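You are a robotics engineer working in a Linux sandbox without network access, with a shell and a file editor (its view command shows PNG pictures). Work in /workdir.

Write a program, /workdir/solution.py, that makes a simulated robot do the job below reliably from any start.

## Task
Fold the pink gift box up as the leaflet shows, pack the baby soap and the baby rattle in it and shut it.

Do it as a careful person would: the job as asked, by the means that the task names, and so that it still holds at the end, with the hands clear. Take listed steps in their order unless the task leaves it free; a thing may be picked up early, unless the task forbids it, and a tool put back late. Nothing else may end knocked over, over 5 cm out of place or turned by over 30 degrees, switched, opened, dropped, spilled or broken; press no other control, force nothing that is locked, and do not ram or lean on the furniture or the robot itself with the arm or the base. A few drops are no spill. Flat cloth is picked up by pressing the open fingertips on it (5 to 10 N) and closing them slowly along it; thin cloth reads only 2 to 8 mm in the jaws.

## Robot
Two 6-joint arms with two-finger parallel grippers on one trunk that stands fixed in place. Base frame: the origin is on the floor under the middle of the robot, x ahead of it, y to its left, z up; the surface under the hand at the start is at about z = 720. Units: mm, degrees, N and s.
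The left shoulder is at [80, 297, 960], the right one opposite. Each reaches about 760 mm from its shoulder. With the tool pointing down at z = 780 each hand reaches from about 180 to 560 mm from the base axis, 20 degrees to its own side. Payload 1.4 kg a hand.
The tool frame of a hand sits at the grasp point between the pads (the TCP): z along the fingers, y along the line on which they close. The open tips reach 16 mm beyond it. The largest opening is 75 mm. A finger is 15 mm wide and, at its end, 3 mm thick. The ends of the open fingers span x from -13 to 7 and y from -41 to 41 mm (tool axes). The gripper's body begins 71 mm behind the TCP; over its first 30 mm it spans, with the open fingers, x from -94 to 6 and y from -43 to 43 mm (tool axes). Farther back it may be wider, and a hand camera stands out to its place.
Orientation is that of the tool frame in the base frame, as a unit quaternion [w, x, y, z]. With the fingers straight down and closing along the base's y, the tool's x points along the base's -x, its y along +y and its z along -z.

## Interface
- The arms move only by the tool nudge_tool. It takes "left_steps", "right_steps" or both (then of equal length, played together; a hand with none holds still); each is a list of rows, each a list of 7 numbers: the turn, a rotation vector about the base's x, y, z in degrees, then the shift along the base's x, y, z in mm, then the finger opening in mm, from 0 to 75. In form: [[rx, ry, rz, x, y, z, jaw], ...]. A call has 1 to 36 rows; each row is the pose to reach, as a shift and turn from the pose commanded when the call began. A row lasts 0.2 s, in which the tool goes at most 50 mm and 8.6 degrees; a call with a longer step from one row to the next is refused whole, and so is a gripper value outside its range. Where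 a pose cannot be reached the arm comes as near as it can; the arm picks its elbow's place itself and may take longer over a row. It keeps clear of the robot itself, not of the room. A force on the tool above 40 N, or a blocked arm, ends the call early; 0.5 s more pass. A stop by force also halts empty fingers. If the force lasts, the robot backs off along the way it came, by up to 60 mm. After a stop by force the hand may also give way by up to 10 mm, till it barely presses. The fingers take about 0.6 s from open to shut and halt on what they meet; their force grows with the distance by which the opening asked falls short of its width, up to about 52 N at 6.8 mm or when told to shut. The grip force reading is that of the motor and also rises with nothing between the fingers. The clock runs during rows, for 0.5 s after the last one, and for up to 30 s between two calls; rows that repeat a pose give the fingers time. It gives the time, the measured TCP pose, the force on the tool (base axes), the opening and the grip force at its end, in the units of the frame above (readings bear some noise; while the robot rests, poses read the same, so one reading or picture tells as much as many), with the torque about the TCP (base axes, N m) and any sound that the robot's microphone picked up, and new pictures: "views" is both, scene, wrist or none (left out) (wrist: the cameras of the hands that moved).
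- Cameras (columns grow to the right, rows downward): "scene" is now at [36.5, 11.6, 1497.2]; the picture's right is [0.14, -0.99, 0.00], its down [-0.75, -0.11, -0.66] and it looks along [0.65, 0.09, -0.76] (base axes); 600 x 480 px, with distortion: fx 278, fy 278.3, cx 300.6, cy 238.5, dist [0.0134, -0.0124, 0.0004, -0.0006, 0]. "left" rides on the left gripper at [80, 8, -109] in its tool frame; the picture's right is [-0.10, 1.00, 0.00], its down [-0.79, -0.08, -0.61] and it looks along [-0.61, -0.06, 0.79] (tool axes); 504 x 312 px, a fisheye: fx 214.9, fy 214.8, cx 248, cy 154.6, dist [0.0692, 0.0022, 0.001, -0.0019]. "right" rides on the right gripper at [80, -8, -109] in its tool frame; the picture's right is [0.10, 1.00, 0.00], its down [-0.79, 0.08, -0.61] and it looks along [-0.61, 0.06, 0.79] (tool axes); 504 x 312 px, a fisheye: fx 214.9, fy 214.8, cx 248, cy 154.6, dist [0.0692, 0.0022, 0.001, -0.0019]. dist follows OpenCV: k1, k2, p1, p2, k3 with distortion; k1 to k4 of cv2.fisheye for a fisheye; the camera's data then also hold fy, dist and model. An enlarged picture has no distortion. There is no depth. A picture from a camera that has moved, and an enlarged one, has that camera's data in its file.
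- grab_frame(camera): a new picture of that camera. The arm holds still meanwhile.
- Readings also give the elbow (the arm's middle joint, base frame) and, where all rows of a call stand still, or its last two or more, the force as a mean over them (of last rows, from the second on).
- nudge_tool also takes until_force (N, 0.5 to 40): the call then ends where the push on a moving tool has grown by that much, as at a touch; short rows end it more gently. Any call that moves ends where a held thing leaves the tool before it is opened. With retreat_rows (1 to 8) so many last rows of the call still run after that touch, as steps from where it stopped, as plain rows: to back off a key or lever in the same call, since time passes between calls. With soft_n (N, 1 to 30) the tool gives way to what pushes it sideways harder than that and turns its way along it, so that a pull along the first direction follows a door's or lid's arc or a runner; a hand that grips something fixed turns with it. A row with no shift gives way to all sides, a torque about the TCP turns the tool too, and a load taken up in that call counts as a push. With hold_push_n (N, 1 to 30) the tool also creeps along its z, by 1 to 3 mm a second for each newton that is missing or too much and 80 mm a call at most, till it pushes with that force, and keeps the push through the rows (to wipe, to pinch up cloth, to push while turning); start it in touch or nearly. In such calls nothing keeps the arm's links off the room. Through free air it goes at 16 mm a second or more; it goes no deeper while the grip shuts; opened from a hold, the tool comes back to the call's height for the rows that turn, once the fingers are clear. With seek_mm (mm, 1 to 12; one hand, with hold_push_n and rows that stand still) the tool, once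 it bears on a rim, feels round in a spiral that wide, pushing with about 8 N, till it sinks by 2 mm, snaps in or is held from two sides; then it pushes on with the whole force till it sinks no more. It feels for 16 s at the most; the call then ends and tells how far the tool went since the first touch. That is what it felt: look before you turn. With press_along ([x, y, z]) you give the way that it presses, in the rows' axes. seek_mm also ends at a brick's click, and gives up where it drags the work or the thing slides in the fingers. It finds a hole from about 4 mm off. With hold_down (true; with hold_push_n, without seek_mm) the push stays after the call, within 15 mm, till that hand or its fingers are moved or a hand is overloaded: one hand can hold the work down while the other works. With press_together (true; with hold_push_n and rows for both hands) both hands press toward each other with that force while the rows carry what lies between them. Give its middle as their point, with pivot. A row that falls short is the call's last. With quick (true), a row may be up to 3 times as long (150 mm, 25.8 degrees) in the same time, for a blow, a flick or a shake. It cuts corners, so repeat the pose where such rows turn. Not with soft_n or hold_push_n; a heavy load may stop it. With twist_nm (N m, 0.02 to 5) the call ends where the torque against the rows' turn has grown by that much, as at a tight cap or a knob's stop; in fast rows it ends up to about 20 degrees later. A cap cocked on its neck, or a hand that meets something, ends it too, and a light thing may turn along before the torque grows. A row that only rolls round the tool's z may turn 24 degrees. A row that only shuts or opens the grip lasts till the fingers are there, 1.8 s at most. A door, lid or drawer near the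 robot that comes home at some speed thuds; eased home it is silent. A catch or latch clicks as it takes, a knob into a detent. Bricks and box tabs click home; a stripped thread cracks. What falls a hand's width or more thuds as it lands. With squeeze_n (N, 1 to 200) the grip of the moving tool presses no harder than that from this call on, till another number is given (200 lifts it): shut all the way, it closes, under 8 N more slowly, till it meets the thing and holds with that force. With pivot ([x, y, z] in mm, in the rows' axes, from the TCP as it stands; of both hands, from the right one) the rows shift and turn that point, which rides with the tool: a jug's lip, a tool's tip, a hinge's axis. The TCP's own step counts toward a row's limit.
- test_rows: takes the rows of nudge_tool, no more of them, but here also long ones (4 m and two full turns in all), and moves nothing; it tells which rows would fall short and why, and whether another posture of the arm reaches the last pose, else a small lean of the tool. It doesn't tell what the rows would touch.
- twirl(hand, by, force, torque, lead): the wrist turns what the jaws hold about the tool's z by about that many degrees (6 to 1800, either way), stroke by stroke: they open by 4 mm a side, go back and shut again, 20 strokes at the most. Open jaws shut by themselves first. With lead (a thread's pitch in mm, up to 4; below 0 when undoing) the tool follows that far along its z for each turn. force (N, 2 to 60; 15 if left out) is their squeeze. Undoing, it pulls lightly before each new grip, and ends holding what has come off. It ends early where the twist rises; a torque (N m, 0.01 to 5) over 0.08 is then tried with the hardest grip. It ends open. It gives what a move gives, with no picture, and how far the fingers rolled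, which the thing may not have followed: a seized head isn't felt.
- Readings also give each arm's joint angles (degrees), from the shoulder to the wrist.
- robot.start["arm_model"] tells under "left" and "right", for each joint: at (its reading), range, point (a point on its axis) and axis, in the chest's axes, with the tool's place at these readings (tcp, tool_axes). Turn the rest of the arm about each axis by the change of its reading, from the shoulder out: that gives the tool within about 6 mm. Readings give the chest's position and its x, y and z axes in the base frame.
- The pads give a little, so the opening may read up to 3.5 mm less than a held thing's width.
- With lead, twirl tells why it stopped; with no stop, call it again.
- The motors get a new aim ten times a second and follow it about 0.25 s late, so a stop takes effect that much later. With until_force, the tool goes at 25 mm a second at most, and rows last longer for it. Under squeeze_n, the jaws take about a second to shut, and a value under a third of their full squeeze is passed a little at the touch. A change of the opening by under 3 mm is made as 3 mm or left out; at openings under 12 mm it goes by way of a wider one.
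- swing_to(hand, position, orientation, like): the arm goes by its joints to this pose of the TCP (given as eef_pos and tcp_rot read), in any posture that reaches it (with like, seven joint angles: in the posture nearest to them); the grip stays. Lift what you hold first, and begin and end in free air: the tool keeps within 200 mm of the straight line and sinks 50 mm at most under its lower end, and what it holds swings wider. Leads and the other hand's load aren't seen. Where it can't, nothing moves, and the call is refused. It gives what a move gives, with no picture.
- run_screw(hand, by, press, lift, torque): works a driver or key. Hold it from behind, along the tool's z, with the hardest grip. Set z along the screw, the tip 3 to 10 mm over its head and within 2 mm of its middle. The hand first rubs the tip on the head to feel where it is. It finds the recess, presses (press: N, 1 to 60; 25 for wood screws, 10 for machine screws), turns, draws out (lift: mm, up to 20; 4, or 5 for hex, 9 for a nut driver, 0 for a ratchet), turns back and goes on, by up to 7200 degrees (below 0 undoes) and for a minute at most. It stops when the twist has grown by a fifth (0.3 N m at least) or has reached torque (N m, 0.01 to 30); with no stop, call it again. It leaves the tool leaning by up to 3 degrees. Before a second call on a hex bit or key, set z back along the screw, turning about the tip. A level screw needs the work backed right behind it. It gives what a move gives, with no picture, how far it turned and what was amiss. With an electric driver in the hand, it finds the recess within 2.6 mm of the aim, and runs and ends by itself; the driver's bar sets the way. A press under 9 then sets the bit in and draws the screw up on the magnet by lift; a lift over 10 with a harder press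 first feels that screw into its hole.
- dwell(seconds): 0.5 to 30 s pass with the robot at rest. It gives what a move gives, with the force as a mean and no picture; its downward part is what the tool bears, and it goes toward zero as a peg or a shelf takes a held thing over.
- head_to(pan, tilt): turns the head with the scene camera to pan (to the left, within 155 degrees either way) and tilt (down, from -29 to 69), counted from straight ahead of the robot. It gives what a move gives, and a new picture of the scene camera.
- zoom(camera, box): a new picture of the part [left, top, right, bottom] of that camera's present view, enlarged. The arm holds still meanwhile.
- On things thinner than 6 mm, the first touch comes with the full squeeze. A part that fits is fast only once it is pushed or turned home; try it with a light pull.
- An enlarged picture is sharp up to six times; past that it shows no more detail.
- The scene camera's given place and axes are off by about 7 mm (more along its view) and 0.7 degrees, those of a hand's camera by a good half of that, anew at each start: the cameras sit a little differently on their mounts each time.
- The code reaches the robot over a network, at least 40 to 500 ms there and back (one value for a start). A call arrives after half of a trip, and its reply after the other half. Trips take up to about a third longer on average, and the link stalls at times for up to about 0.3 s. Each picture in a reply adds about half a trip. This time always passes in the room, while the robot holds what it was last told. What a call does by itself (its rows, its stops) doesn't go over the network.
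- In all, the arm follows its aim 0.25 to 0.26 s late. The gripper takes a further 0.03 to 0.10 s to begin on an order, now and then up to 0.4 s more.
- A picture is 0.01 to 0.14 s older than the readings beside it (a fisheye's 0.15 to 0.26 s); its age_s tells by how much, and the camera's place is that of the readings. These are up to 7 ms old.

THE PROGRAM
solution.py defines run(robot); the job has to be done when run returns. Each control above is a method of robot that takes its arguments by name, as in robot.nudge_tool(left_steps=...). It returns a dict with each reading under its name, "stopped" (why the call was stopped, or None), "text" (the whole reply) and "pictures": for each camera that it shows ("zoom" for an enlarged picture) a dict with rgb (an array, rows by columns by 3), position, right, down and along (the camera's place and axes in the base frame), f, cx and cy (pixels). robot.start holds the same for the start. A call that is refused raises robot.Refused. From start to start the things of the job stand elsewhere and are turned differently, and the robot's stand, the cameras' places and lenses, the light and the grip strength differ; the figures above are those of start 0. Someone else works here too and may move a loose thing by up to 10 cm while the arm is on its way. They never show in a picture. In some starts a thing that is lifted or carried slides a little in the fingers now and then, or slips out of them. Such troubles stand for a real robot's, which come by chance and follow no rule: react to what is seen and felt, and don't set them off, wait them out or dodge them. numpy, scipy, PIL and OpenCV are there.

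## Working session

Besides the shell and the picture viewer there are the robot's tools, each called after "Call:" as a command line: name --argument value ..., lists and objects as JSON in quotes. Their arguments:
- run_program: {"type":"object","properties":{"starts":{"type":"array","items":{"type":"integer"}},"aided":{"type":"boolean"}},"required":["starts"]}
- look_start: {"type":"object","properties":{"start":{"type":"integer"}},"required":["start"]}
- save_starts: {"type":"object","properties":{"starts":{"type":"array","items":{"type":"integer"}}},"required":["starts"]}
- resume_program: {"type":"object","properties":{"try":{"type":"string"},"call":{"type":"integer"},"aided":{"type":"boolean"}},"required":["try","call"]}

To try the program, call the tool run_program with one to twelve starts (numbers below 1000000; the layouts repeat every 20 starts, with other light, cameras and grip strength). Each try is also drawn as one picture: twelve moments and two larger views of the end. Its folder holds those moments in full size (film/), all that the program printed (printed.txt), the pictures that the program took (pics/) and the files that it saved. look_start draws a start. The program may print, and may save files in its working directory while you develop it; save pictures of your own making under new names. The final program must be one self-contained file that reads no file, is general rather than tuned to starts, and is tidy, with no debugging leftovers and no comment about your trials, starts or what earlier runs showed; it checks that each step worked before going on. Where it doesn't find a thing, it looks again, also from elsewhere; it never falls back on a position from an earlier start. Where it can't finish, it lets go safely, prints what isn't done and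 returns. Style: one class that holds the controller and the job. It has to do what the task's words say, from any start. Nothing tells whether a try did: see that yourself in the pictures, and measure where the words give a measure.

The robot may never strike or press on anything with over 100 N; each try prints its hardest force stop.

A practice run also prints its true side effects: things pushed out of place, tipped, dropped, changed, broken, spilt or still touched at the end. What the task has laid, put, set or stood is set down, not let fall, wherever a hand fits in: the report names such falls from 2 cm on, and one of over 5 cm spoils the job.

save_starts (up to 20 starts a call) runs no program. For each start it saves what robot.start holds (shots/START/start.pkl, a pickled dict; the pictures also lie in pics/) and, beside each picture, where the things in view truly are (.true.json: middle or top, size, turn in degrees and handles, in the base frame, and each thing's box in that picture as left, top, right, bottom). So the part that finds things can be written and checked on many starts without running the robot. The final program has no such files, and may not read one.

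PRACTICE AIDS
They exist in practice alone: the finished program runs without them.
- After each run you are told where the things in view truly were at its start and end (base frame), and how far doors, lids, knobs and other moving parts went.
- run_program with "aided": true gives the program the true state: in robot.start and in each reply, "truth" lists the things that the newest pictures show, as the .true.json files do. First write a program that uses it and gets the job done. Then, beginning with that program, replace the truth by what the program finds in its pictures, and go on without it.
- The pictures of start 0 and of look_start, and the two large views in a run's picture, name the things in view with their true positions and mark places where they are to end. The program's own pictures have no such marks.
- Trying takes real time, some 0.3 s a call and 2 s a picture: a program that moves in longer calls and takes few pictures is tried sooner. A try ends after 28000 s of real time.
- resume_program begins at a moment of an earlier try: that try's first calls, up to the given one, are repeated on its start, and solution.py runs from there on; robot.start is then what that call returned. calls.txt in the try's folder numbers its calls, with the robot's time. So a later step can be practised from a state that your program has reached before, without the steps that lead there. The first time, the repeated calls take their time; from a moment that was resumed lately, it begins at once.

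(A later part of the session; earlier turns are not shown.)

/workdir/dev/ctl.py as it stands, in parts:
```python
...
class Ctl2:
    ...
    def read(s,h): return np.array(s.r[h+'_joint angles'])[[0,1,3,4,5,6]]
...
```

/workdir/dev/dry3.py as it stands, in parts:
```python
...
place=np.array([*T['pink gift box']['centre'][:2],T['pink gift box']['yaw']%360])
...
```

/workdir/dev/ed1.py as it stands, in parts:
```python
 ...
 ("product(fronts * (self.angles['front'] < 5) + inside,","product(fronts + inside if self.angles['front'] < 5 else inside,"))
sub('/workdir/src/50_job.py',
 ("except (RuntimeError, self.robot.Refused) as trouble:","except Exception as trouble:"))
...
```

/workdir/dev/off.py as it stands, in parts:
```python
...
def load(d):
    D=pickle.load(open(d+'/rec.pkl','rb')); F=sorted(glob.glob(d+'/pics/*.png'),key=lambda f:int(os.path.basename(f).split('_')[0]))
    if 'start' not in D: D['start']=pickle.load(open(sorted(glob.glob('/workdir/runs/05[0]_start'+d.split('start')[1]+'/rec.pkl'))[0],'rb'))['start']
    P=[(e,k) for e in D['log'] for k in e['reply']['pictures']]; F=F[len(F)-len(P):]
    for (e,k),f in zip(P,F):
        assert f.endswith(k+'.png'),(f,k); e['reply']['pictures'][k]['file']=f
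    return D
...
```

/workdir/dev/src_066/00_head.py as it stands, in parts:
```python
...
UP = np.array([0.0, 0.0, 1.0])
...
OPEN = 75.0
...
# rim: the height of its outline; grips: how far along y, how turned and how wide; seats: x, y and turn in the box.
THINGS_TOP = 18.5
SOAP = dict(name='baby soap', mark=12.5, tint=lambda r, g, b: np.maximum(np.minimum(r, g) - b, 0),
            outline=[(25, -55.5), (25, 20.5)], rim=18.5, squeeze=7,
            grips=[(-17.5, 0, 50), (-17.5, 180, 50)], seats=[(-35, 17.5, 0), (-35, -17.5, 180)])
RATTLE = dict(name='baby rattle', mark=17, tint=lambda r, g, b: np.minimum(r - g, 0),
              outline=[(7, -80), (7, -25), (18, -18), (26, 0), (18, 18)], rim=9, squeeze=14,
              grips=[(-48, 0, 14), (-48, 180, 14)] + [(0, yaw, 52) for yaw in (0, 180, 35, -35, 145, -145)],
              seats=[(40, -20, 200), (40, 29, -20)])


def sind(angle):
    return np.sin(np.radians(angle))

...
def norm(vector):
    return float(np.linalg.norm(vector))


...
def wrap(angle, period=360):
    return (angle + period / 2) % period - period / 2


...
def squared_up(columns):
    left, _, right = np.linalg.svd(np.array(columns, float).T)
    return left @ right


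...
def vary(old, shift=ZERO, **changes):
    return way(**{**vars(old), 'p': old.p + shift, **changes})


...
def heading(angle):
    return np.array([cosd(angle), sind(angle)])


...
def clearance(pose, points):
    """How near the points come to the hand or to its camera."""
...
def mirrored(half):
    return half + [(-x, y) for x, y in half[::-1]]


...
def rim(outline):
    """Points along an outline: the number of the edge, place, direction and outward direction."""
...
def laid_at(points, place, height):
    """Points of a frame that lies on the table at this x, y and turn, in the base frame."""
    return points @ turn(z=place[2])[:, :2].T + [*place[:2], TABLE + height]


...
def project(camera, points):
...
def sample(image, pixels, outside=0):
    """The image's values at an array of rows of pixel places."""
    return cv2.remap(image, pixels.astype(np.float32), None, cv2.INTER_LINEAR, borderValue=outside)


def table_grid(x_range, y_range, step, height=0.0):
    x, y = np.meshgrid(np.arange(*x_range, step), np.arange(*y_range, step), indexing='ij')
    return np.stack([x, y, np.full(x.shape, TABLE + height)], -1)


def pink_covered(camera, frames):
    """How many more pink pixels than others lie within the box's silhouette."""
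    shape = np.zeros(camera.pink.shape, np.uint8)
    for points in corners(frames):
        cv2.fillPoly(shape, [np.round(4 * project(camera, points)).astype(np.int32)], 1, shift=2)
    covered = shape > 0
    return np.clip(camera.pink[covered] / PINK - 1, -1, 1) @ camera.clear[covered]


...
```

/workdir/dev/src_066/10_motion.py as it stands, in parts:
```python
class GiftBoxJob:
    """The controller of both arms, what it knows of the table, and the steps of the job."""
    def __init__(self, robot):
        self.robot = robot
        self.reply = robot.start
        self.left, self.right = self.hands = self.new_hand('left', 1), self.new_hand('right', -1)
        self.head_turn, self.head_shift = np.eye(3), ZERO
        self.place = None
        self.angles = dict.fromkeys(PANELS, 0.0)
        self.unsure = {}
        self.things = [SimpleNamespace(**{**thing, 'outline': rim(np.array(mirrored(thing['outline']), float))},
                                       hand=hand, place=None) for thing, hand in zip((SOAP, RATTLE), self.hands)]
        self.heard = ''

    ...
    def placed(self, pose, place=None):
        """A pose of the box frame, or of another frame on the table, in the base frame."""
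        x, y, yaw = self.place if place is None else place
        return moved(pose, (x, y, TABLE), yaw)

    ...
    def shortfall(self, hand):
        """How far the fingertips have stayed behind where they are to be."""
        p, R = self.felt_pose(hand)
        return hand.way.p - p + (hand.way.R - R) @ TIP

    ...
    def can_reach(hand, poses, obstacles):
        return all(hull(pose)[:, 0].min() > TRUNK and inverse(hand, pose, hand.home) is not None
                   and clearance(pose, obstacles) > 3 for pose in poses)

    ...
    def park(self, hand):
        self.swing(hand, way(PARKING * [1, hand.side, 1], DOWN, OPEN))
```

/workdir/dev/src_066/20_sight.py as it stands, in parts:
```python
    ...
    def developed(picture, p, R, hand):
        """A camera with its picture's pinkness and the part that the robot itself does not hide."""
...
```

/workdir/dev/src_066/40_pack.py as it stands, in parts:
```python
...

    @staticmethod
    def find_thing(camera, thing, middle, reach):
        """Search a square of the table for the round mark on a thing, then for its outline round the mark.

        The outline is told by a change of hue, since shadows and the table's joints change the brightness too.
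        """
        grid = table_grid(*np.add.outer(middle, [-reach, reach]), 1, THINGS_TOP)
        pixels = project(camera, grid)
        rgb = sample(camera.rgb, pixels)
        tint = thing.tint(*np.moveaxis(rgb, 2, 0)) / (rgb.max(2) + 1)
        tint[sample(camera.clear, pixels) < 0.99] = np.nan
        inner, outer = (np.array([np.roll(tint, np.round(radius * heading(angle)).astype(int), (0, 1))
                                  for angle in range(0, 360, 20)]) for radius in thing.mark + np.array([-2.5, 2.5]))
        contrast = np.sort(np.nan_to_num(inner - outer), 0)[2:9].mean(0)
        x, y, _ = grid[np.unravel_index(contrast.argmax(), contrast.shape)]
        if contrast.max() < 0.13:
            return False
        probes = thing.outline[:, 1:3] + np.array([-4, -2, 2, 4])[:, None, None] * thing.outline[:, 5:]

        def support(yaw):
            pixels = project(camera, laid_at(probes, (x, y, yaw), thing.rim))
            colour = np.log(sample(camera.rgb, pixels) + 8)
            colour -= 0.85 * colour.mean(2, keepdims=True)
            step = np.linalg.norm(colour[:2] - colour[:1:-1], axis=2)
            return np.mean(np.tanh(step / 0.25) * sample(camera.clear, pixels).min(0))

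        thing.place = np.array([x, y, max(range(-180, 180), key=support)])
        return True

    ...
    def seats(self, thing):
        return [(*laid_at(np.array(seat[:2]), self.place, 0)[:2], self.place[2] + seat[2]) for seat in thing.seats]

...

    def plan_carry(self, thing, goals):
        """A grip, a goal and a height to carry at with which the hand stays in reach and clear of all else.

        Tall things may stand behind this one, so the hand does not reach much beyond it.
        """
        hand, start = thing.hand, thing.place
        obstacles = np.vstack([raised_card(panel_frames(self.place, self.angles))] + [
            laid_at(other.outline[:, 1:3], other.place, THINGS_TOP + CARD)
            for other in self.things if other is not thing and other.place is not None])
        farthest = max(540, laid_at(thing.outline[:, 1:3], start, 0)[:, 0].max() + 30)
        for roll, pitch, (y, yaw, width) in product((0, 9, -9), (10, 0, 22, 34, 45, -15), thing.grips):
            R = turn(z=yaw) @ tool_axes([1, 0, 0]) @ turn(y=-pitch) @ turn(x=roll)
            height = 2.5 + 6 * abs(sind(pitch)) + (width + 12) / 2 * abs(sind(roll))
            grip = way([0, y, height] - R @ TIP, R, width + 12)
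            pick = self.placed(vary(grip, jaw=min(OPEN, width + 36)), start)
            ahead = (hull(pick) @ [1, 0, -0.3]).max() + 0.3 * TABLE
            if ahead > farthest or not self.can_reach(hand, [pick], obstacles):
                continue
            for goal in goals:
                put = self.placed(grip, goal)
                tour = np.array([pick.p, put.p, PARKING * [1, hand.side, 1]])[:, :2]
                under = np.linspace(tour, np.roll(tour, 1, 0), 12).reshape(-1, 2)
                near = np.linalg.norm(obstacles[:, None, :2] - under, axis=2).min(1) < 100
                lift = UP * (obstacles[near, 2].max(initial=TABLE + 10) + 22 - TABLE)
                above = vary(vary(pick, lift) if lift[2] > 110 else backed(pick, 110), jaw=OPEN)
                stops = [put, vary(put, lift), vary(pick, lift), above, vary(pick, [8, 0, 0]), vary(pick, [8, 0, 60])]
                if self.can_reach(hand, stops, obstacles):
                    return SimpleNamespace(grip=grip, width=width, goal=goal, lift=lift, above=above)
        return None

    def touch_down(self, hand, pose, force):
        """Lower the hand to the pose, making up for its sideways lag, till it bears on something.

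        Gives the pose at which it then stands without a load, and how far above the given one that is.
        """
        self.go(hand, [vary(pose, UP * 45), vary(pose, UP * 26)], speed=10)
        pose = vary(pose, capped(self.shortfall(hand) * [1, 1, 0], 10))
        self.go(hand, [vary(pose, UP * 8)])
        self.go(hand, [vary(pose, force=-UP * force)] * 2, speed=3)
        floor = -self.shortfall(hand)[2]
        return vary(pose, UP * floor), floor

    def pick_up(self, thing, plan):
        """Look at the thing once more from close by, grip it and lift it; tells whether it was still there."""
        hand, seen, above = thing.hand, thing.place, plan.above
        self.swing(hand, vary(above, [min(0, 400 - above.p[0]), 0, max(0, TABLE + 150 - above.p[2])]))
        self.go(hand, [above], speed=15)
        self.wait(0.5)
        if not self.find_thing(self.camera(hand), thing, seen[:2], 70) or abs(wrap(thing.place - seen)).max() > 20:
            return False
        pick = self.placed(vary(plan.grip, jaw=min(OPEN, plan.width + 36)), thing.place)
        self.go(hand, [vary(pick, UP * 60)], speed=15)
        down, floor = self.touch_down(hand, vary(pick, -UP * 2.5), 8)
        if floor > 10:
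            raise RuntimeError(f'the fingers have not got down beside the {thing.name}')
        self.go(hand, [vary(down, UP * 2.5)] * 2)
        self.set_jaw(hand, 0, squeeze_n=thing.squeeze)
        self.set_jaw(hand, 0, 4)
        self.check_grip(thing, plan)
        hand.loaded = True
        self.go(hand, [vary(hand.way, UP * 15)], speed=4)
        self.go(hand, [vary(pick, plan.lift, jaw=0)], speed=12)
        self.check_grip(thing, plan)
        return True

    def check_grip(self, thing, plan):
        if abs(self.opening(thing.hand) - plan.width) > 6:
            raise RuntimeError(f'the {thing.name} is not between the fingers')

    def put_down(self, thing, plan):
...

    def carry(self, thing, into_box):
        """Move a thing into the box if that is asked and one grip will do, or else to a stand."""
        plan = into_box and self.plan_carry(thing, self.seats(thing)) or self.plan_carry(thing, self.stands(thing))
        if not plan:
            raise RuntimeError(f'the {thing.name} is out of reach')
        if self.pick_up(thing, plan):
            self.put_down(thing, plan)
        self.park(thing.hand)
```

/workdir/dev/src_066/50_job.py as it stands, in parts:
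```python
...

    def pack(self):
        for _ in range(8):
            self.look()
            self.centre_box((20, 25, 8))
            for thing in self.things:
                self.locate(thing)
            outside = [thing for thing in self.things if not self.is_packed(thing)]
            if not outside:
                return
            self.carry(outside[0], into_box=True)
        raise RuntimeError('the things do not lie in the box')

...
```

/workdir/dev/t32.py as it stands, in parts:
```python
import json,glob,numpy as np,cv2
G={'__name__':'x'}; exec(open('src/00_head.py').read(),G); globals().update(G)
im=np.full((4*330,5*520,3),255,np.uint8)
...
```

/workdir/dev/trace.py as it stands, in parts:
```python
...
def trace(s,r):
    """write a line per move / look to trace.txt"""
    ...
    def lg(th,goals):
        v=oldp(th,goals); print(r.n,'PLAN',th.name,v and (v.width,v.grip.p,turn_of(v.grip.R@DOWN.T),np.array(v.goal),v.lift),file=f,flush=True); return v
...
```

View /workdir/runs/067_start127/film.png

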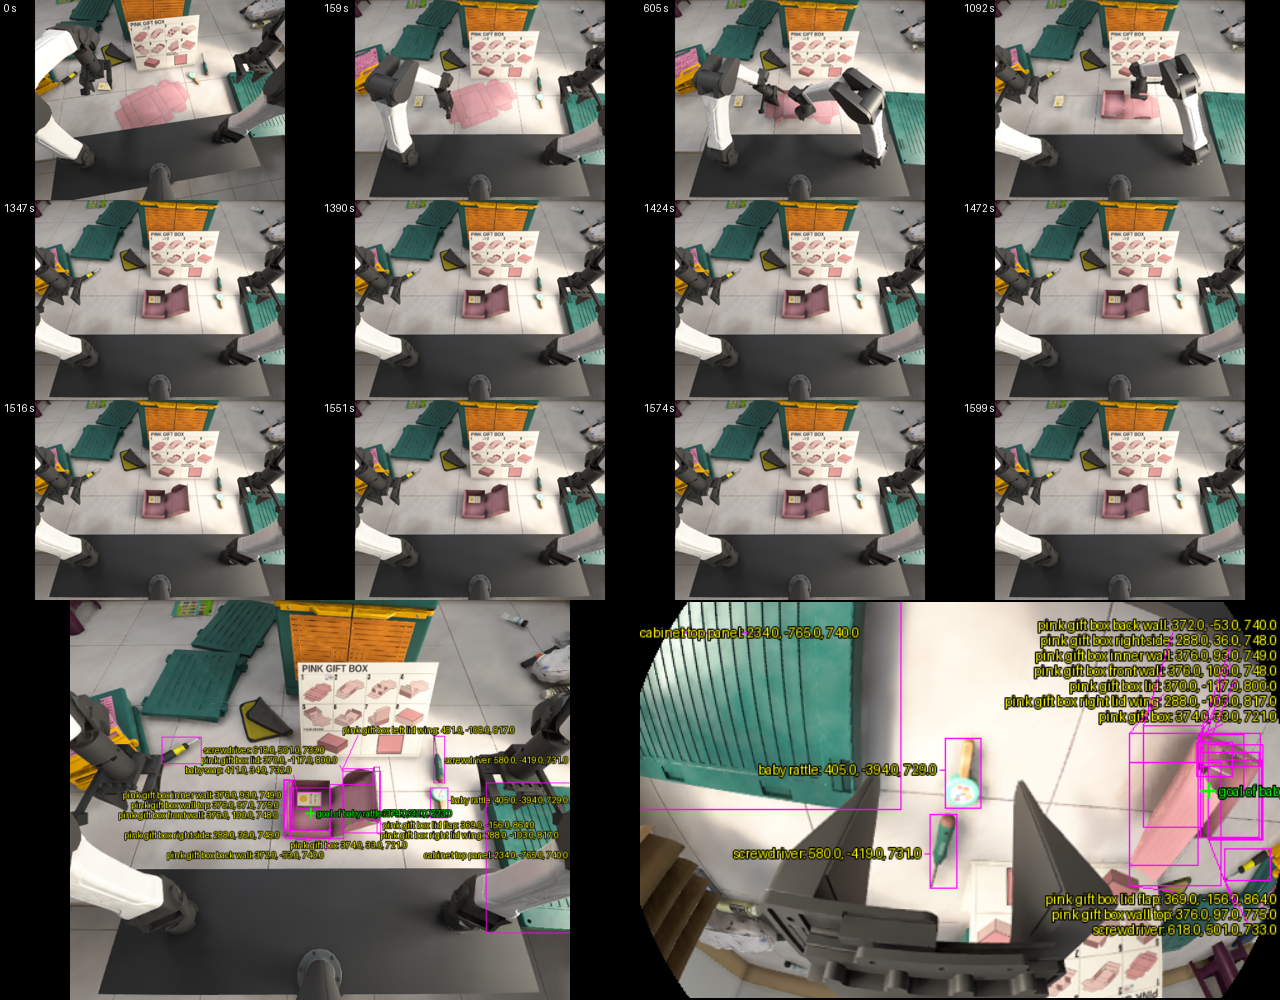

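```bash
cd /workdir; python3 - <<'EOF'
from PIL import Image, ImageDraw
names = [('067_start127', '829_zoom'), ('067_start127', '833_right'), ('067_start115', '881_zoom'), ('067_start115', '885_right')]
sheet = Image.new('RGB', (600 + 756, 960))
for k, (r, n) in enumerate(names):
    im = Image.open(f'runs/{r}/pics/{n}.png').convert('RGB')
    im = im.resize((600, 480)) if 'zoom' in n else im.resize((756, 468), Image.LANCZOS)
    ImageDraw.Draw(im).text((4, 4), f'{r} {n}', fill=(0, 0, 255))
    sheet.paste(im, (600 * (k % 2), 480 * (k // 2)))
sheet.save('pics/rattle_067.png')
EOF
cat dev/fb_make.py; cat dev/fb.py; ls -la /tmp/fb* dev/fb* 2>/dev/null | head
```

```text
# collect all find_thing calls with truth into /tmp/fb.pkl
import sys,re; sys.path.insert(0,'/workdir/dev')
from off import *
out=[]
for d in sorted(sum([glob.glob(f'/workdir/runs/{a}*') for a in sys.argv[1:]],[])):
    try: D=load(d)
    except Exception as e: print(d,e); continue
    seen=set()
    for l in open(d+'/trace.txt'):
        m=re.match(r'(\d+) FIND \S+ baby (\w+) (\w+) True \[(.*?)\] err .* true \[(.*?)\]',l)
        if not m: continue
        n=int(m[1]); t=np.array(m[5].split(),float); key=(m[2],m[3],tuple(t[:4]))
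        if key in seen: continue
        seen.add(key); e=D['log'][n-1]
        s=jobof(D,e['state']); c=camof(s,D,n-1); c.hand=None; c.lens={k:v for k,v in c.lens.items() if k!='rgb'}; c.rgb=c.rgb.astype(np.uint8); c.clear=c.clear.astype(np.uint8); del c.pink
        true=np.r_[laid_at(np.array([0,17.5 if m[2]=='soap' else 27]),(t[0],t[1],t[3]),0)[:2],t[3]]
        out.append((d[-11:],n,m[2],m[3],vars(c),true,np.array(m[4].split(),float)))
pickle.dump(out,open('/tmp/fb.pkl','wb')); print(len(out))
import sys; sys.path.insert(0,'/workdir/dev')
from off import *
B=pickle.load(open('/tmp/fb.pkl','rb'))
T={n:SimpleNamespace(**{**t,'outline':rim(np.array(mirrored(t['outline']),float))}) for n,t in(('soap',SOAP),('rattle',RATTLE))}
def steps(cam,th,x,y,depths):
    probes = th.outline[:, 1:3] + np.array(depths,float)[:, None, None] * th.outline[:, 5:]
    o=[]
    for yaw in range(-180,180):
        px=project(cam,laid_at(probes,(x,y,yaw),th.rim)); o.append((sample(cam.rgb,px),sample(cam.clear,px)))
    return np.array([a for a,b in o]),np.array([b for a,b in o])
depths=[-6,-5,-4,-3,-2,2,3,4,5,6]
def st(C,a,b,k=.15):
    i,o=C[:,depths.index(a)],C[:,depths.index(b)]
    return np.tanh(np.linalg.norm(i-o,axis=2)/(np.linalg.norm(i,axis=2)+1)/k)
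def hs(C,a,b,k=.06):
    i,o=C[:,depths.index(a)],C[:,depths.index(b)]
    return np.tanh(np.linalg.norm(i/(i.sum(2,keepdims=True)+1)-o/(o.sum(2,keepdims=True)+1),axis=2)/k)
def ls(C,a,b,k=.15,w=.3):
    d=np.log((C[:,depths.index(a)]+8)/(C[:,depths.index(b)]+8)); d=d-(1-w)*d.mean(2,keepdims=True)
    return np.tanh(np.linalg.norm(d,axis=2)/k)
V={'hue2':lambda C:hs(C,-2,2),'hue3':lambda C:hs(C,-3,3),'hue4':lambda C:hs(C,-4,4),'hue4k':lambda C:hs(C,-4,4,.12),
   'hue24':lambda C:hs(C,-2,2)+hs(C,-4,4),
   'log3':lambda C:ls(C,-3,3,.3),'log3w':lambda C:ls(C,-3,3,.3,.15),'log24w':lambda C:ls(C,-2,2,.25,.15)+ls(C,-4,4,.25,.15),'log24':lambda C:ls(C,-2,2,.3)+ls(C,-4,4,.3),
   'logmin':lambda C:np.minimum(ls(C,-2,2,.25),ls(C,-5,5,.25)),
   }
R={}
for run,n,name,cn,c,true,found in B:
    cam=SimpleNamespace(**c); cam.rgb=cam.rgb.astype(np.float32); cam.clear=cam.clear.astype(np.float32)
    if norm(found[:2]-true[:2])>12: print('far',run,n,name,cn,found,true); continue
    C,K=steps(cam,T[name],*found[:2],depths)
    for k,f in V.items():
        sc=(f(C)*K.min(1)).mean(1); e=wrap(np.arange(-180,180)-true[2])
        near=abs(e)<20; margin=(sc[near].max()-sc[~near].max())/(sc[near].max()-np.median(sc)+1e-6)
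        R.setdefault((name,'scene' if cn=='scene' else 'hand',k),[]).append((e[sc.argmax()],margin,run,n))
for k,v in sorted(R.items()):
    e=np.array([x[0] for x in v]); m=np.array([x[1] for x in v])
    print(k,len(e),'bad',(abs(e)>12).sum(),'rms %.1f max %.0f'%(np.sqrt(np.mean(e[abs(e)<=12]**2)),abs(e[abs(e)<=12]).max()),'margins',np.sort(m)[:5],[(x[2],x[3]) for x in v if abs(x[0])>12][:3])
-rw-r--r-- 1 agent agent 192299955 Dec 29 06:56 /tmp/fb.pkl
-rw-r--r-- 1 agent agent      2371 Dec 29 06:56 dev/fb.py
-rw-r--r-- 1 agent agent      1040 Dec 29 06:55 dev/fb_make.py
```

View /workdir/pics/rattle_067.png

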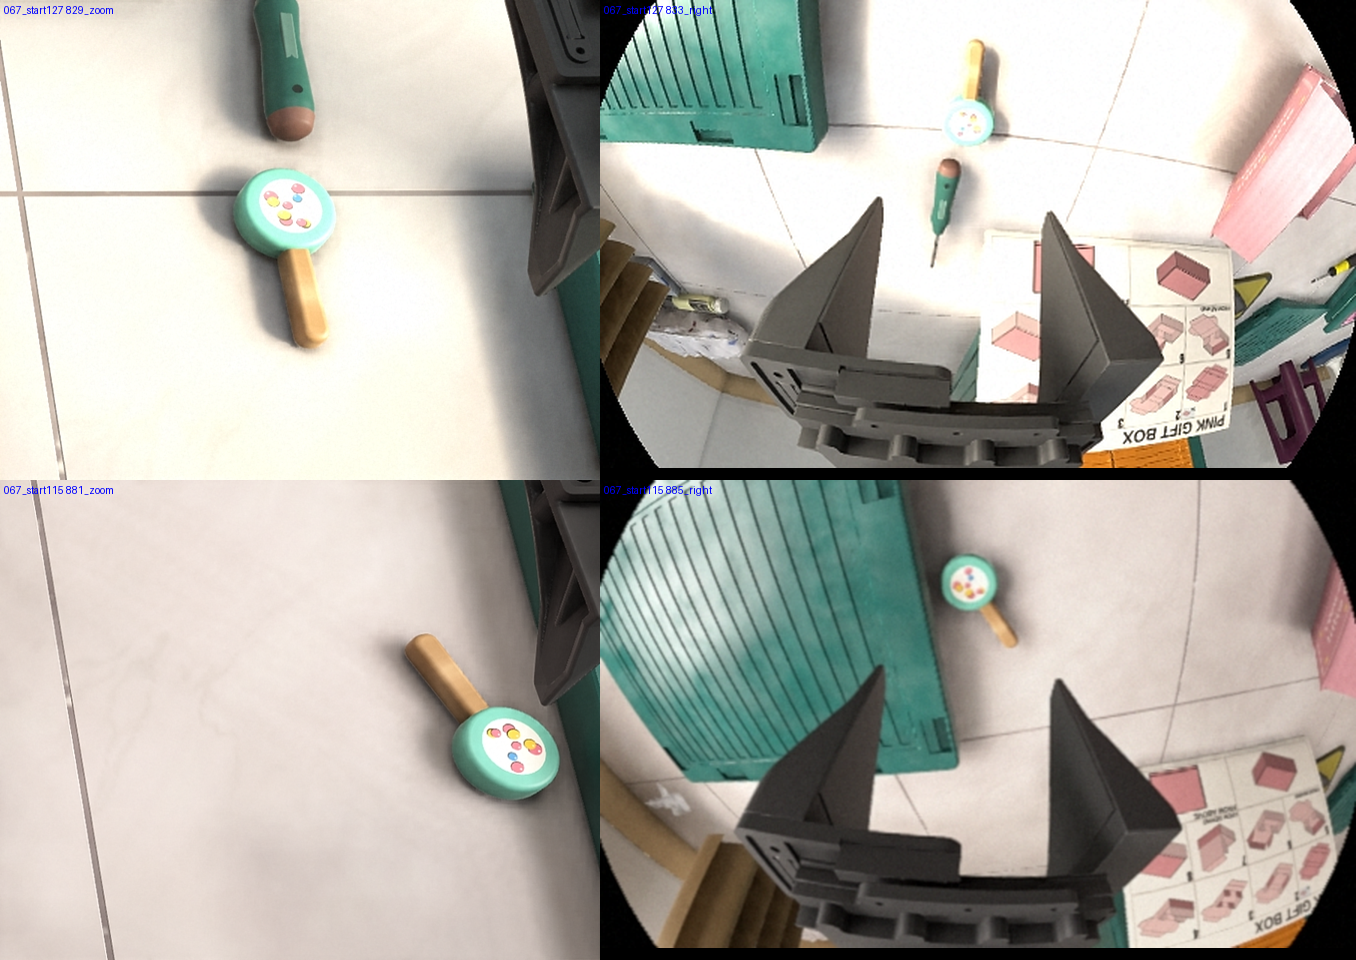

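```bash
cd /workdir; cat > dev/pic.py <<'EOF'
"""Helpers to run the current source on saved pictures (cameras as given, uncalibrated)."""
import glob, json, os, types, numpy as np
from PIL import Image
S = types.ModuleType('sol')
exec(''.join(open(f).read() for f in sorted(glob.glob('/workdir/src/*.py'))), S.__dict__)
THINGS = {n: S.SimpleNamespace(**{**t, 'outline': S.rim(np.array(S.mirrored(t['outline']), float))}, place=None)
          for n, t in (('soap', S.SOAP), ('rattle', S.RATTLE))}
def cam(path):
    d = json.load(open(path[:-3] + 'json'))
    d['rgb'] = np.array(Image.open(path).convert('RGB'))
    return S.GiftBoxJob.developed(d, np.array(d['position']), S.squared_up([d[k] for k in ('right', 'down', 'along')]),
                                  True if d['position'][2] < 1300 else None)
def contrast(camera, thing, middle, reach):
    grid = S.table_grid(*np.add.outer(middle, [-reach, reach]), 1, S.THINGS_TOP)
    pixels = S.project(camera, grid)
    rgb = S.sample(camera.rgb, pixels)
    tint = thing.tint(*np.moveaxis(rgb, 2, 0)) / (rgb.max(2) + 1)
    tint[S.sample(camera.clear, pixels) < 0.99] = np.nan
    inner, outer = (np.array([np.roll(tint, np.round(radius * S.heading(angle)).astype(int), (0, 1))
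                              for angle in range(0, 360, 20)]) for radius in thing.mark + np.array([-2.5, 2.5]))
    return grid, np.sort(np.nan_to_num(inner - outer), 0)[2:9].mean(0)
EOF
python3 - <<'EOF'
import sys; sys.path.insert(0, '/workdir/dev')
from pic import *
for n in ('829_zoom', '833_right', '843_right', '853_right'):
    c = cam(f'/workdir/runs/067_start127/pics/{n}.png')
    g, k = contrast(c, THINGS['rattle'], (432, -394), 70)
    i = np.unravel_index(k.argmax(), k.shape)
    far = np.linalg.norm(g[..., :2] - g[i][:2], axis=2) > 15
    print(n, 'best %.3f at' % k.max(), g[i][:2], 'best elsewhere %.3f' % k[far].max())
# distribution of contrasts over the benchmark, true place and elsewhere
import pickle
B = pickle.load(open('/tmp/fb.pkl', 'rb'))
R = {}
for run, n, name, cn, c, true, found in B:
    camera = S.SimpleNamespace(**c); camera.rgb = camera.rgb.astype(np.float32); camera.clear = camera.clear.astype(np.float32)
    g, k = contrast(camera, THINGS[name], true[:2], 130)
    near = np.linalg.norm(g[..., :2] - true[:2], axis=2) < 15
    R.setdefault((name, 'scene' if cn == 'scene' else 'hand'), []).append((k[near].max(), k[~near].max()))
for key, v in R.items():
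    v = np.array(v); print(key, len(v), 'true lowest', np.round(np.sort(v[:, 0])[:5], 3), 'median %.2f' % np.median(v[:, 0]), 'elsewhere highest', np.round(np.sort(v[:, 1])[-5:], 3))
EOF
```

```text
829_zoom best 0.257 at [ 436. -389.] best elsewhere 0.000
833_right best 0.066 at [ 450. -407.] best elsewhere 0.000
843_right best 0.032 at [ 450. -407.] best elsewhere 0.001
853_right best 0.052 at [ 450. -407.] best elsewhere 0.000
('soap', 'scene') 64 true lowest [0.235 0.246 0.248 0.252 0.253] median 0.32 elsewhere highest [0.028 0.028 0.055 0.08  0.173]
('soap', 'hand') 38 true lowest [0.181 0.204 0.212 0.215 0.218] median 0.26 elsewhere highest [0.026 0.026 0.028 0.03  0.04 ]
('rattle', 'scene') 61 true lowest [0.186 0.219 0.22  0.238 0.252] median 0.30 elsewhere highest [0.002 0.003 0.007 0.009 0.034]
('rattle', 'hand') 39 true lowest [0.    0.211 0.219 0.222 0.228] median 0.27 elsewhere highest [0.003 0.007 0.009 0.17  0.208]
```

```bash
cd /workdir; python3 - <<'EOF'
def sub(path, old, new):
    s = open(path).read()
    assert s.count(old) == 1, (path, old, s.count(old))
    open(path, 'w').write(s.replace(old, new))

P = 'src/40_pack.py'
sub(P, """        thing.place = np.array([x, y, max(range(-180, 180), key=support)])
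""", """        thing.support = np.array([support(yaw) for yaw in range(360)])
        thing.place = np.array([x, y, thing.support.argmax()])
""")
sub(P, """        pixels = project(camera, grid)
        rgb = sample(camera.rgb, pixels)
        hue = rgb / (rgb.sum(2, keepdims=True) + 1)
        odd = (abs(hue - np.median(hue, (0, 1))).sum(2) > 0.07) | (sample(camera.clear, pixels) < 0.5)
""", """        odd = (oddness(camera, grid) > 0.07) | (sample(camera.clear, project(camera, grid)) < 0.5)
""")
sub(P, """    def plan_carry(self, thing, goals):
""", '''    @staticmethod
    def clutter(camera, thing):
        """Points on whatever lies round a thing, apart from the pink card."""
        grid = table_grid(*np.add.outer(thing.place[:2], [-130, 130]), 3)
        widened = thing.outline[:, 1:3] + 6 * thing.outline[:, 5:]
        own = project(camera, np.vstack([laid_at(widened, thing.place, height) for height in (0, THINGS_TOP)]))
        foreign = (camera.pink < 12).astype(np.uint8)
        cv2.fillConvexPoly(foreign, cv2.convexHull(np.round(own).astype(np.int32)), 0)
        odd = sample(foreign, project(camera, grid)) * (oddness(camera, grid) > 0.18)
        spots = grid[cv2.morphologyEx(odd, cv2.MORPH_OPEN, np.ones((3, 3))) > 0]
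        return np.vstack([spots + UP * height for height in np.linspace(10, CLUTTER_TOP, 3)])

    def plan_carry(self, thing, goals, clutter):
''')
sub(P, """            pick = self.placed(vary(grip, jaw=min(OPEN, width + 36)), start)
""", """            wide = vary(grip, jaw=min(OPEN, width + 36))
            pick = self.placed(wide, start)
""")
sub(P, """not self.can_reach(hand, [pick], obstacles):
""", """not self.can_reach(hand, [pick], np.r_[obstacles, clutter]):
""")
sub(P, "SimpleNamespace(grip=grip, width=width,", "SimpleNamespace(grip=grip, wide=wide, width=width,")
sub(P, """vary(pose, UP * 26)], speed=10)
""", """vary(pose, UP * 26)], speed=10)
        if self.shortfall(hand)[2] < -9:
            raise RuntimeError(f'the {hand.name} hand has come down on something')
""")
sub(P, '''    def pick_up(self, thing, plan):
        """Look at the thing once more from close by, grip it and lift it; tells whether it was still there."""
        hand, seen, above = thing.hand, thing.place, plan.above
''', '''    def look_closer(self, thing, above):
        """Look at a thing with the hand's camera from above; gives the clutter round it.

        Glare may hide the thing or its outline from that camera, so what was seen just before counts too.
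        """
        hand, seen, support = thing.hand, thing.place, thing.support
''')
sub(P, """        if not self.find_thing(self.camera(hand), thing, seen[:2], 70) or abs(wrap(thing.place - seen)).max() > 20:
            return False
        pick = self.placed(vary(plan.grip, jaw=min(OPEN, plan.width + 36)), thing.place)
""", """        camera = self.camera(hand)
        if self.find_thing(camera, thing, seen[:2], 130) and norm(thing.place[:2] - seen[:2]) < 20:
            thing.support += support
            thing.place[2] = thing.support.argmax()
        return self.clutter(camera, thing)

    def pick_up(self, thing, plan):
        hand, pick = thing.hand, self.placed(plan.wide, thing.place)
""")
sub(P, """        self.check_grip(thing, plan)
        return True
""", """        self.check_grip(thing, plan)
""")
s = open(P).read()
s = s[:s.index("    def carry(self, thing, into_box):")] + '''    def carry(self, thing, into_box, detour=True):
        """Move a thing into the box if that is asked and one grip will do, or else to a stand.

        With `detour`, a thing that is hard to get at amid clutter goes to a stand first.
        """
        stands, clutter = self.stands(thing), np.zeros((0, 3))
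        goals = self.seats(thing) if into_box else stands
        for looks in range(3):
            choices = [(goals, clutter)] + [(stands, clutter)] * detour + [(goals, clutter[:0]), (stands, clutter[:0])]
            plan, seen = next(filter(None, (self.plan_carry(thing, *choice) for choice in choices)), None), thing.place
            if not plan:
                raise RuntimeError(f'the {thing.name} is out of reach')
            clutter = self.look_closer(thing, plan.above)
            crowded = not looks and clearance(self.placed(plan.wide, thing.place), clutter) < 2
            if abs(wrap(thing.place - seen)).max() < 20 and not crowded:
                self.pick_up(thing, plan)
                self.put_down(thing, plan)
                break
            self.park(thing.hand)
        self.park(thing.hand)

'''
open(P, 'w').write(s)

H = 'src/00_head.py'
sub(H, "THINGS_TOP = 18.5\n", "THINGS_TOP = 18.5\nCLUTTER_TOP = 40.0\n")
sub(H, """def pink_covered(camera, frames):
""", '''def oddness(camera, grid):
    """How much the hue at each spot of a grid on the table differs from that of the bare table."""
    rgb = sample(camera.rgb, project(camera, grid)) + 10
    hue = rgb / rgb.sum(2, keepdims=True)
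    return abs(hue - np.median(hue, (0, 1))).sum(2)


def pink_covered(camera, frames):
''')
sub(H, "hand=hand, place=None) for thing, hand in zip((SOAP, RATTLE), self.hands)]",
       "hand=hand, place=None, support=None)\n                       for thing, hand in zip((SOAP, RATTLE), self.hands)]")
J = 'src/50_job.py'
sub(J, """    def pack(self):
        for _ in range(8):
""", """    def pack(self):
        for carried in range(8):
""")
sub(J, "self.carry(outside[0], into_box=True)", "self.carry(outside[0], into_box=True, detour=carried < 3)")
EOF
sed -i 's/^CLUTTER_TOP = 40.0\n//' src/00_head.py; sed -n 60,72p src/00_head.py; grep -n "find_thing\|plan_carry\|pick_up\|def carry" dev/rec.py dev/trace.py dev/j3.py dev/stub.py dev/stub2.py dev/dry3.py | cut -c1-220; awk 'length>120 {print FILENAME": "FNR": "length}' src/*.py
```

```text
# The angles at which the panels of the front wall and of the lid may be once a hand has been at them.
ROLLED = {'front': (0, 92), 'top': (0, 96), 'inner': (0, 112)}
RAISED = {'back': (0, 92), 'lid': (-4, 96)}

# The blank.
CARD = 3.0
PINK = 22.0

# The things to pack. Each has a round mark on its top, and its frame lies under the mark's middle.
# rim: the height of its outline; grips: how far along y, how turned and how wide; seats: x, y and turn in the box.
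THINGS_TOP = 18.5
CLUTTER_TOP = 40.0
SOAP = dict(name='baby soap', mark=12.5, tint=lambda r, g, b: np.maximum(np.minimum(r, g) - b, 0),
dev/trace.py:31:    oldf=s.find_thing
dev/trace.py:36:    s.find_thing=ft
dev/trace.py:37:    oldp=s.plan_carry
dev/trace.py:40:    s.plan_carry=lg
dev/dry3.py:48:J.find_thing=staticmethod(lambda *a:True); J.check_grip=lambda *a:0Traceback (most recent call last):
  File "<stdin>", line 108, in <module>
  File "<stdin>", line 3, in sub
AssertionError: ('src/00_head.py', 'hand=hand, place=None) for thing, hand in zip((SOAP, RATTLE), self.hands)]', 0)
```

```bash
cd /workdir; grep -n -B1 "place=None" src/*.py | cut -c1-200; sed -n 28,42p dev/trace.py | cut -c1-260; sed -n 40,75p dev/dry3.py | cut -c1-220; cat dev/j3.py
```

```text
src/10_motion.py-12-        self.things = [SimpleNamespace(**{**thing, 'outline': rim(np.array(mirrored(thing['outline']), float))},
src/10_motion.py:13:                                       hand=hand, place=None) for thing, hand in zip((SOAP, RATTLE), self.hands)]
--
src/10_motion.py-145-
src/10_motion.py:146:    def placed(self, pose, place=None):
        finally:
            print(r.n,'LOOK',tag(),sh,'err',wrap(s.place-r.true['place']) if 'place' in r.true else s.place,' '.join(f'{SHORT.get(n,n)}={s.angles[n]:.0f}({r.true.get(n,np.nan):.0f})' for n in PANELS if n in un or abs(s.angles[n]-r.true.get(n,s.angles[n]))>4),c
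    s.look=looked
    oldf=s.find_thing
    def ft(cam,th,*a):
        v=oldf(cam,th,*a); t=r.true.get(th.name[5:])
        e=wrap(th.place-[*laid_at(np.array([0,17.5 if 'soap' in th.name else 27]),(t[0],t[1],t[3]),0)[:2],t[3]]) if v and t is not None else ''
        print(r.n,'FIND',tag(),th.name,cam.hand.name if cam.hand else 'scene',v,th.place,'err',e,'true',t,file=f,flush=True); return v
    s.find_thing=ft
    oldp=s.plan_carry
    def lg(th,goals):
        v=oldp(th,goals); print(r.n,'PLAN',th.name,v and (v.width,v.grip.p,turn_of(v.grip.R@DOWN.T),np.array(v.goal),v.lift),file=f,flush=True); return v
    s.plan_carry=lg
    oldg=s.let_go
    def gone():
    s.unsure={}; s.angles={k:np.float64(v) for k,v in s.angles.items()}
def locate(s,th):
    if th.place is None: th.place=th.true
def stands(s,thing):
    offset = (thing.outline[:, 2].min() + thing.outline[:, 2].max()) / 2
    return [(*laid_at(np.array([0, -offset]), (400,390*thing.hand.side, yaw), 0)[:2], yaw) for yaw in (90, -90, 60, 120, -60, -120, 30, 150, -30, -150, 0, 180)]
J=GiftBoxJob
J.calibrate_scene=cs; J.calibrate=lambda s,n:0; J.look=look; J.locate=locate; J.stands=stands; J.camera=lambda s,h=None:SimpleNamespace(hand=h)
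J.find_thing=staticmethod(lambda *a:True); J.check_grip=lambda *a:0
if len(sys.argv)>2: exec(open(sys.argv[2]).read())
r=Fake(); G['run'](r); print('ok',st,r.t); os.system("egrep -h 'PLAN|TROUBLE' trace.txt")
def job(s,r):
    trace(s,r); s.run()
```

```bash
cd /workdir; python3 - <<'EOF'
def sub(path, old, new):
    s = open(path).read()
    assert s.count(old) == 1, (path, old, s.count(old))
    open(path, 'w').write(s.replace(old, new))
sub('src/10_motion.py', "hand=hand, place=None) for thing, hand in zip((SOAP, RATTLE), self.hands)]",
       "hand=hand, place=None, support=None)\n                       for thing, hand in zip((SOAP, RATTLE), self.hands)]")
J = 'src/50_job.py'
sub(J, """    def pack(self):
        for _ in range(8):
""", """    def pack(self):
        for carried in range(8):
""")
sub(J, "self.carry(outside[0], into_box=True)", "self.carry(outside[0], into_box=True, detour=carried < 3)")
H = 'src/00_head.py'
sub(H, "THINGS_TOP = 18.5\nCLUTTER_TOP = 40.0\n", "THINGS_TOP = 18.5\n")
sub(H, """seats=[(40, -20, 200), (40, 29, -20)])
""", """seats=[(40, -20, 200), (40, 29, -20)])

# How high anything else that lies on the table is taken to be.
CLUTTER_TOP = 40.0
""")
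sub('dev/trace.py', "def lg(th,goals):\n        v=oldp(th,goals); print(r.n,'PLAN',th.name,", "def lg(th,goals,cl):\n        v=oldp(th,goals,cl); print(r.n,'PLAN',th.name,len(cl),")
sub('dev/dry3.py', "J.find_thing=staticmethod(lambda *a:True);", "J.find_thing=staticmethod(lambda *a:False); J.clutter=staticmethod(lambda *a:np.zeros((0,3)));")
EOF
awk 'length>120 {print FILENAME": "FNR": "length}' src/*.py
python3 - <<'EOF'
import sys, pickle; sys.path.insert(0, '/workdir/dev')
from pic import *
import cv2
J = S.GiftBoxJob
tiles = []
def show(c, th, label):
    cl = J.clutter(c, th); im = np.ascontiguousarray(c.rgb.astype(np.uint8))
    spots = cl[:len(cl) // 3] - [0, 0, 10]
    for u, v in S.project(c, spots).astype(int): cv2.circle(im, (int(u), int(v)), 0, (255, 0, 0), 1)
    for u, v in S.project(c, S.laid_at(th.outline[:, 1:3], th.place, th.rim)).astype(int): cv2.circle(im, (int(u), int(v)), 0, (0, 0, 255), 1)
    cv2.putText(im, label, (80, 14), 0, 0.45, (0, 0, 255)); return im[:220, 70:420], spots
th = THINGS['rattle']
c = cam('/workdir/runs/067_start115/pics/885_right.png'); print(J.find_thing(c, th, (370, -470), 130), th.place); tiles.append(show(c, th, '115')[0])
c = cam('/workdir/runs/067_start127/pics/833_right.png'); th.place = np.array([450, -407, 270.]); print(J.find_thing(c, th, (432, -394), 130)); tiles.append(show(c, th, '127')[0])
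B = pickle.load(open('/tmp/fb.pkl', 'rb')); rows = []
for run, n, name, cn, c, true, found in B:
    if cn == 'scene': continue
    c = S.SimpleNamespace(**c); c.rgb = c.rgb.astype(np.float32); c.clear = c.clear.astype(np.float32); c.pink = c.rgb @ np.float32([1, -2, 1])
    th = THINGS[name]; ok = J.find_thing(c, th, found[:2], 130)
    im, spots = show(c, th, f'{run} {n}')
    out = S.laid_at(th.outline[:, 1:3], th.place, 0)
    d = np.linalg.norm(spots[:, None] - out, axis=2).min() if len(spots) else 999
    rows.append((d, run, n, name, ok, np.abs(S.wrap(th.place - found)).max(), im))
rows.sort(key=lambda r: r[0])
print(len(rows), 'all found', all(r[4] for r in rows), 'changed', [(r[1], r[2], r[5]) for r in rows if r[5] > 3]); print([(round(r[0]), r[1][-3:], r[3]) for r in rows[:16]])
tiles += [r[6] for r in rows[:10]]
Image.fromarray(np.vstack([np.hstack(tiles[k:k + 4]) for k in (0, 4, 8)])).save('/workdir/pics/clutter_check.png')
EOF
```

```text
True [ 352. -503.  110.]
False
77 all found True changed [('062_start51', 878, np.float64(129.0)), ('062_start51', 1089, np.float64(179.0))]
[(32, 't55', 'rattle'), (35, 't55', 'rattle'), (68, 't47', 'rattle'), (78, 't43', 'rattle'), (81, 't47', 'rattle'), (83, 't27', 'rattle'), (85, 't49', 'rattle'), (88, 't57', 'rattle'), (101, 't49', 'rattle'), (104, 't23', 'rattle'), (105, 't43', 'rattle'), (108, 't51', 'rattle'), (120, 't20', 'rattle'), (999, 't20', 'soap'), (999, 't20', 'soap'), (999, 't20', 'rattle')]
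```

View /workdir/pics/clutter_check.png

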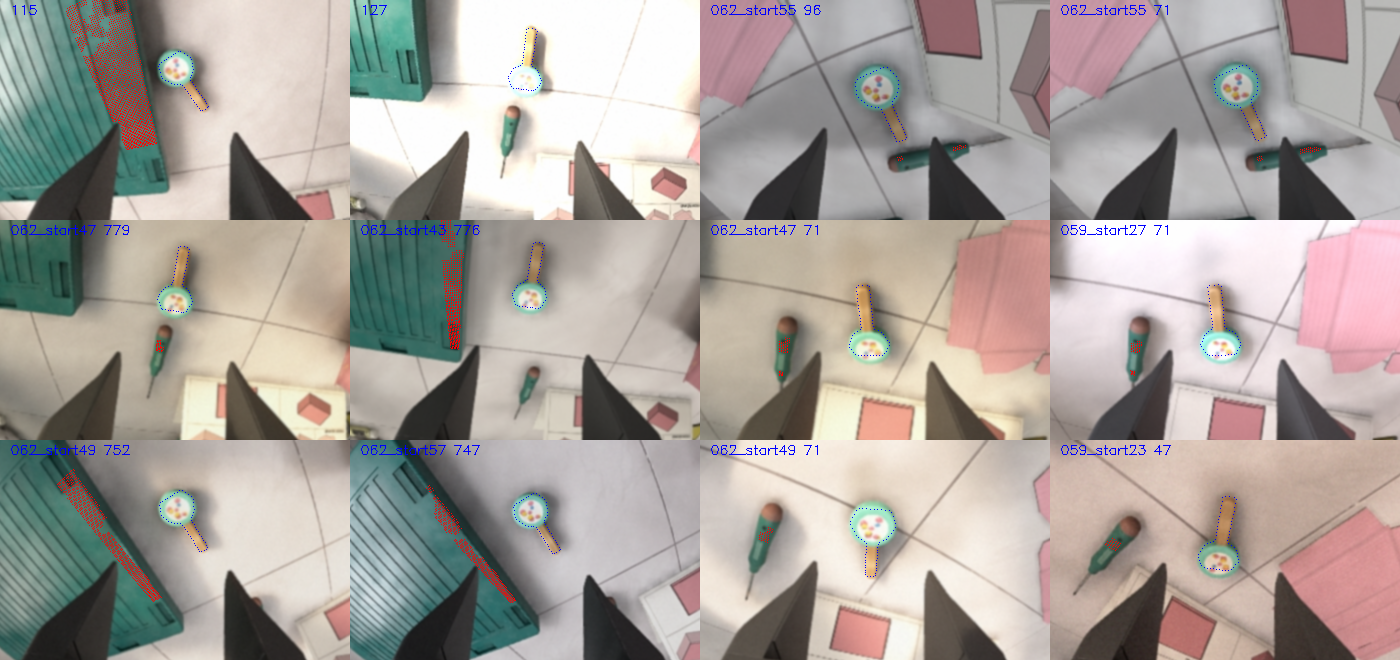

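```bash
cd /workdir; sed -i 's/(oddness(camera, grid) > 0.18)/(oddness(camera, grid) > 0.1)/' src/40_pack.py; python3 - <<'EOF'
import sys, pickle; sys.path.insert(0, '/workdir/dev')
from pic import *
import cv2
J = S.GiftBoxJob
tiles = []
def show(c, th, label):
    cl = J.clutter(c, th); im = np.ascontiguousarray(c.rgb.astype(np.uint8))
    spots = cl[:len(cl) // 3] - [0, 0, 10]
    for u, v in S.project(c, spots).astype(int): cv2.circle(im, (int(u), int(v)), 0, (255, 0, 0), 1)
    cv2.putText(im, label, (80, 14), 0, 0.45, (0, 0, 255)); return im[:220, 70:420], spots
th = THINGS['rattle']
c = cam('/workdir/runs/067_start115/pics/885_right.png'); J.find_thing(c, th, (370, -470), 130); tiles.append(show(c, th, '115')[0])
c = cam('/workdir/runs/067_start127/pics/833_right.png'); th.place = np.array([450, -407, 270.]); tiles.append(show(c, th, '127')[0])
B = pickle.load(open('/tmp/fb.pkl', 'rb')); rows = []; last = {}; glare = {}
def mk(c, gain=1):
    c = S.SimpleNamespace(**c); c.rgb = np.minimum(c.rgb.astype(np.float32) * gain, 255); c.clear = c.clear.astype(np.float32); c.pink = c.rgb @ np.float32([1, -2, 1]); return c
for run, n, name, cn, c0, true, found in B:
    th = THINGS[name]; c = mk(c0); ok = J.find_thing(c, th, found[:2], 130)
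    if cn == 'scene':
        last[run, name] = th.place, th.support; continue
    im, spots = show(c, th, f'{run} {n}')
    out = S.laid_at(th.outline[:, 1:3], th.place, 0)
    rows.append((np.linalg.norm(spots[:, None] - out, axis=2).min() if len(spots) else 999, run, name, im))
    good = th.place
    if (run, name) in last and S.norm(last[run, name][0][:2] - good[:2]) < 20:
        level = np.median(c.rgb[20:150, 150:350].max(2))
        for target in (0, 260, 300, 340):
            ok = J.find_thing(mk(c0, max(1, target / level)), th, found[:2], 130)
            both = (th.support + last[run, name][1]).argmax()
            glare.setdefault((name, target), []).append((ok, ok and abs(S.wrap(th.place[2] - true[2])) > 12, ok and abs(S.wrap(both - true[2])) > 12, ok and S.norm(th.place[:2] - good[:2]) > 5))
for k, v in sorted(glare.items()): print(k, len(v), 'found, bad yaw alone, bad yaw with scene, bad place:', np.sum(v, 0))
rows.sort(key=lambda r: r[0]); print([(round(r[0]), r[1][-3:], r[2]) for r in rows[:22]])
tiles += [r[3] for r in rows[:10]]
Image.fromarray(np.vstack([np.hstack(tiles[k:k + 4]) for k in (0, 4, 8)])).save('/workdir/pics/clutter_check2.png')
EOF
```

```text
('rattle', 0) 38 found, bad yaw alone, bad yaw with scene, bad place: [38  0  0  0]
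('rattle', 260) 38 found, bad yaw alone, bad yaw with scene, bad place: [35  0  0  0]
('rattle', 300) 38 found, bad yaw alone, bad yaw with scene, bad place: [25  0  0  0]
('rattle', 340) 38 found, bad yaw alone, bad yaw with scene, bad place: [8 0 0 0]
('soap', 0) 38 found, bad yaw alone, bad yaw with scene, bad place: [38  0  0  0]
('soap', 260) 38 found, bad yaw alone, bad yaw with scene, bad place: [38  0  0  0]
('soap', 300) 38 found, bad yaw alone, bad yaw with scene, bad place: [37  0  0  0]
('soap', 340) 38 found, bad yaw alone, bad yaw with scene, bad place: [36  0  0  0]
[(29, 't55', 'rattle'), (29, 't55', 'rattle'), (41, 't35', 'rattle'), (62, 't47', 'rattle'), (66, 't49', 'rattle'), (70, 't57', 'rattle'), (75, 't43', 'rattle'), (77, 't27', 'rattle'), (78, 't47', 'rattle'), (90, 't23', 'rattle'), (90, 't43', 'rattle'), (91, 't44', 'rattle'), (94, 't49', 'rattle'), (103, 't20', 'rattle'), (105, 't51', 'rattle'), (141, 't55', 'rattle'), (999, 't20', 'soap'), (999, 't20', 'soap'), (999, 't20', 'rattle'), (999, 't22', 'soap'), (999, 't22', 'rattle'), (999, 't22', 'rattle')]
```

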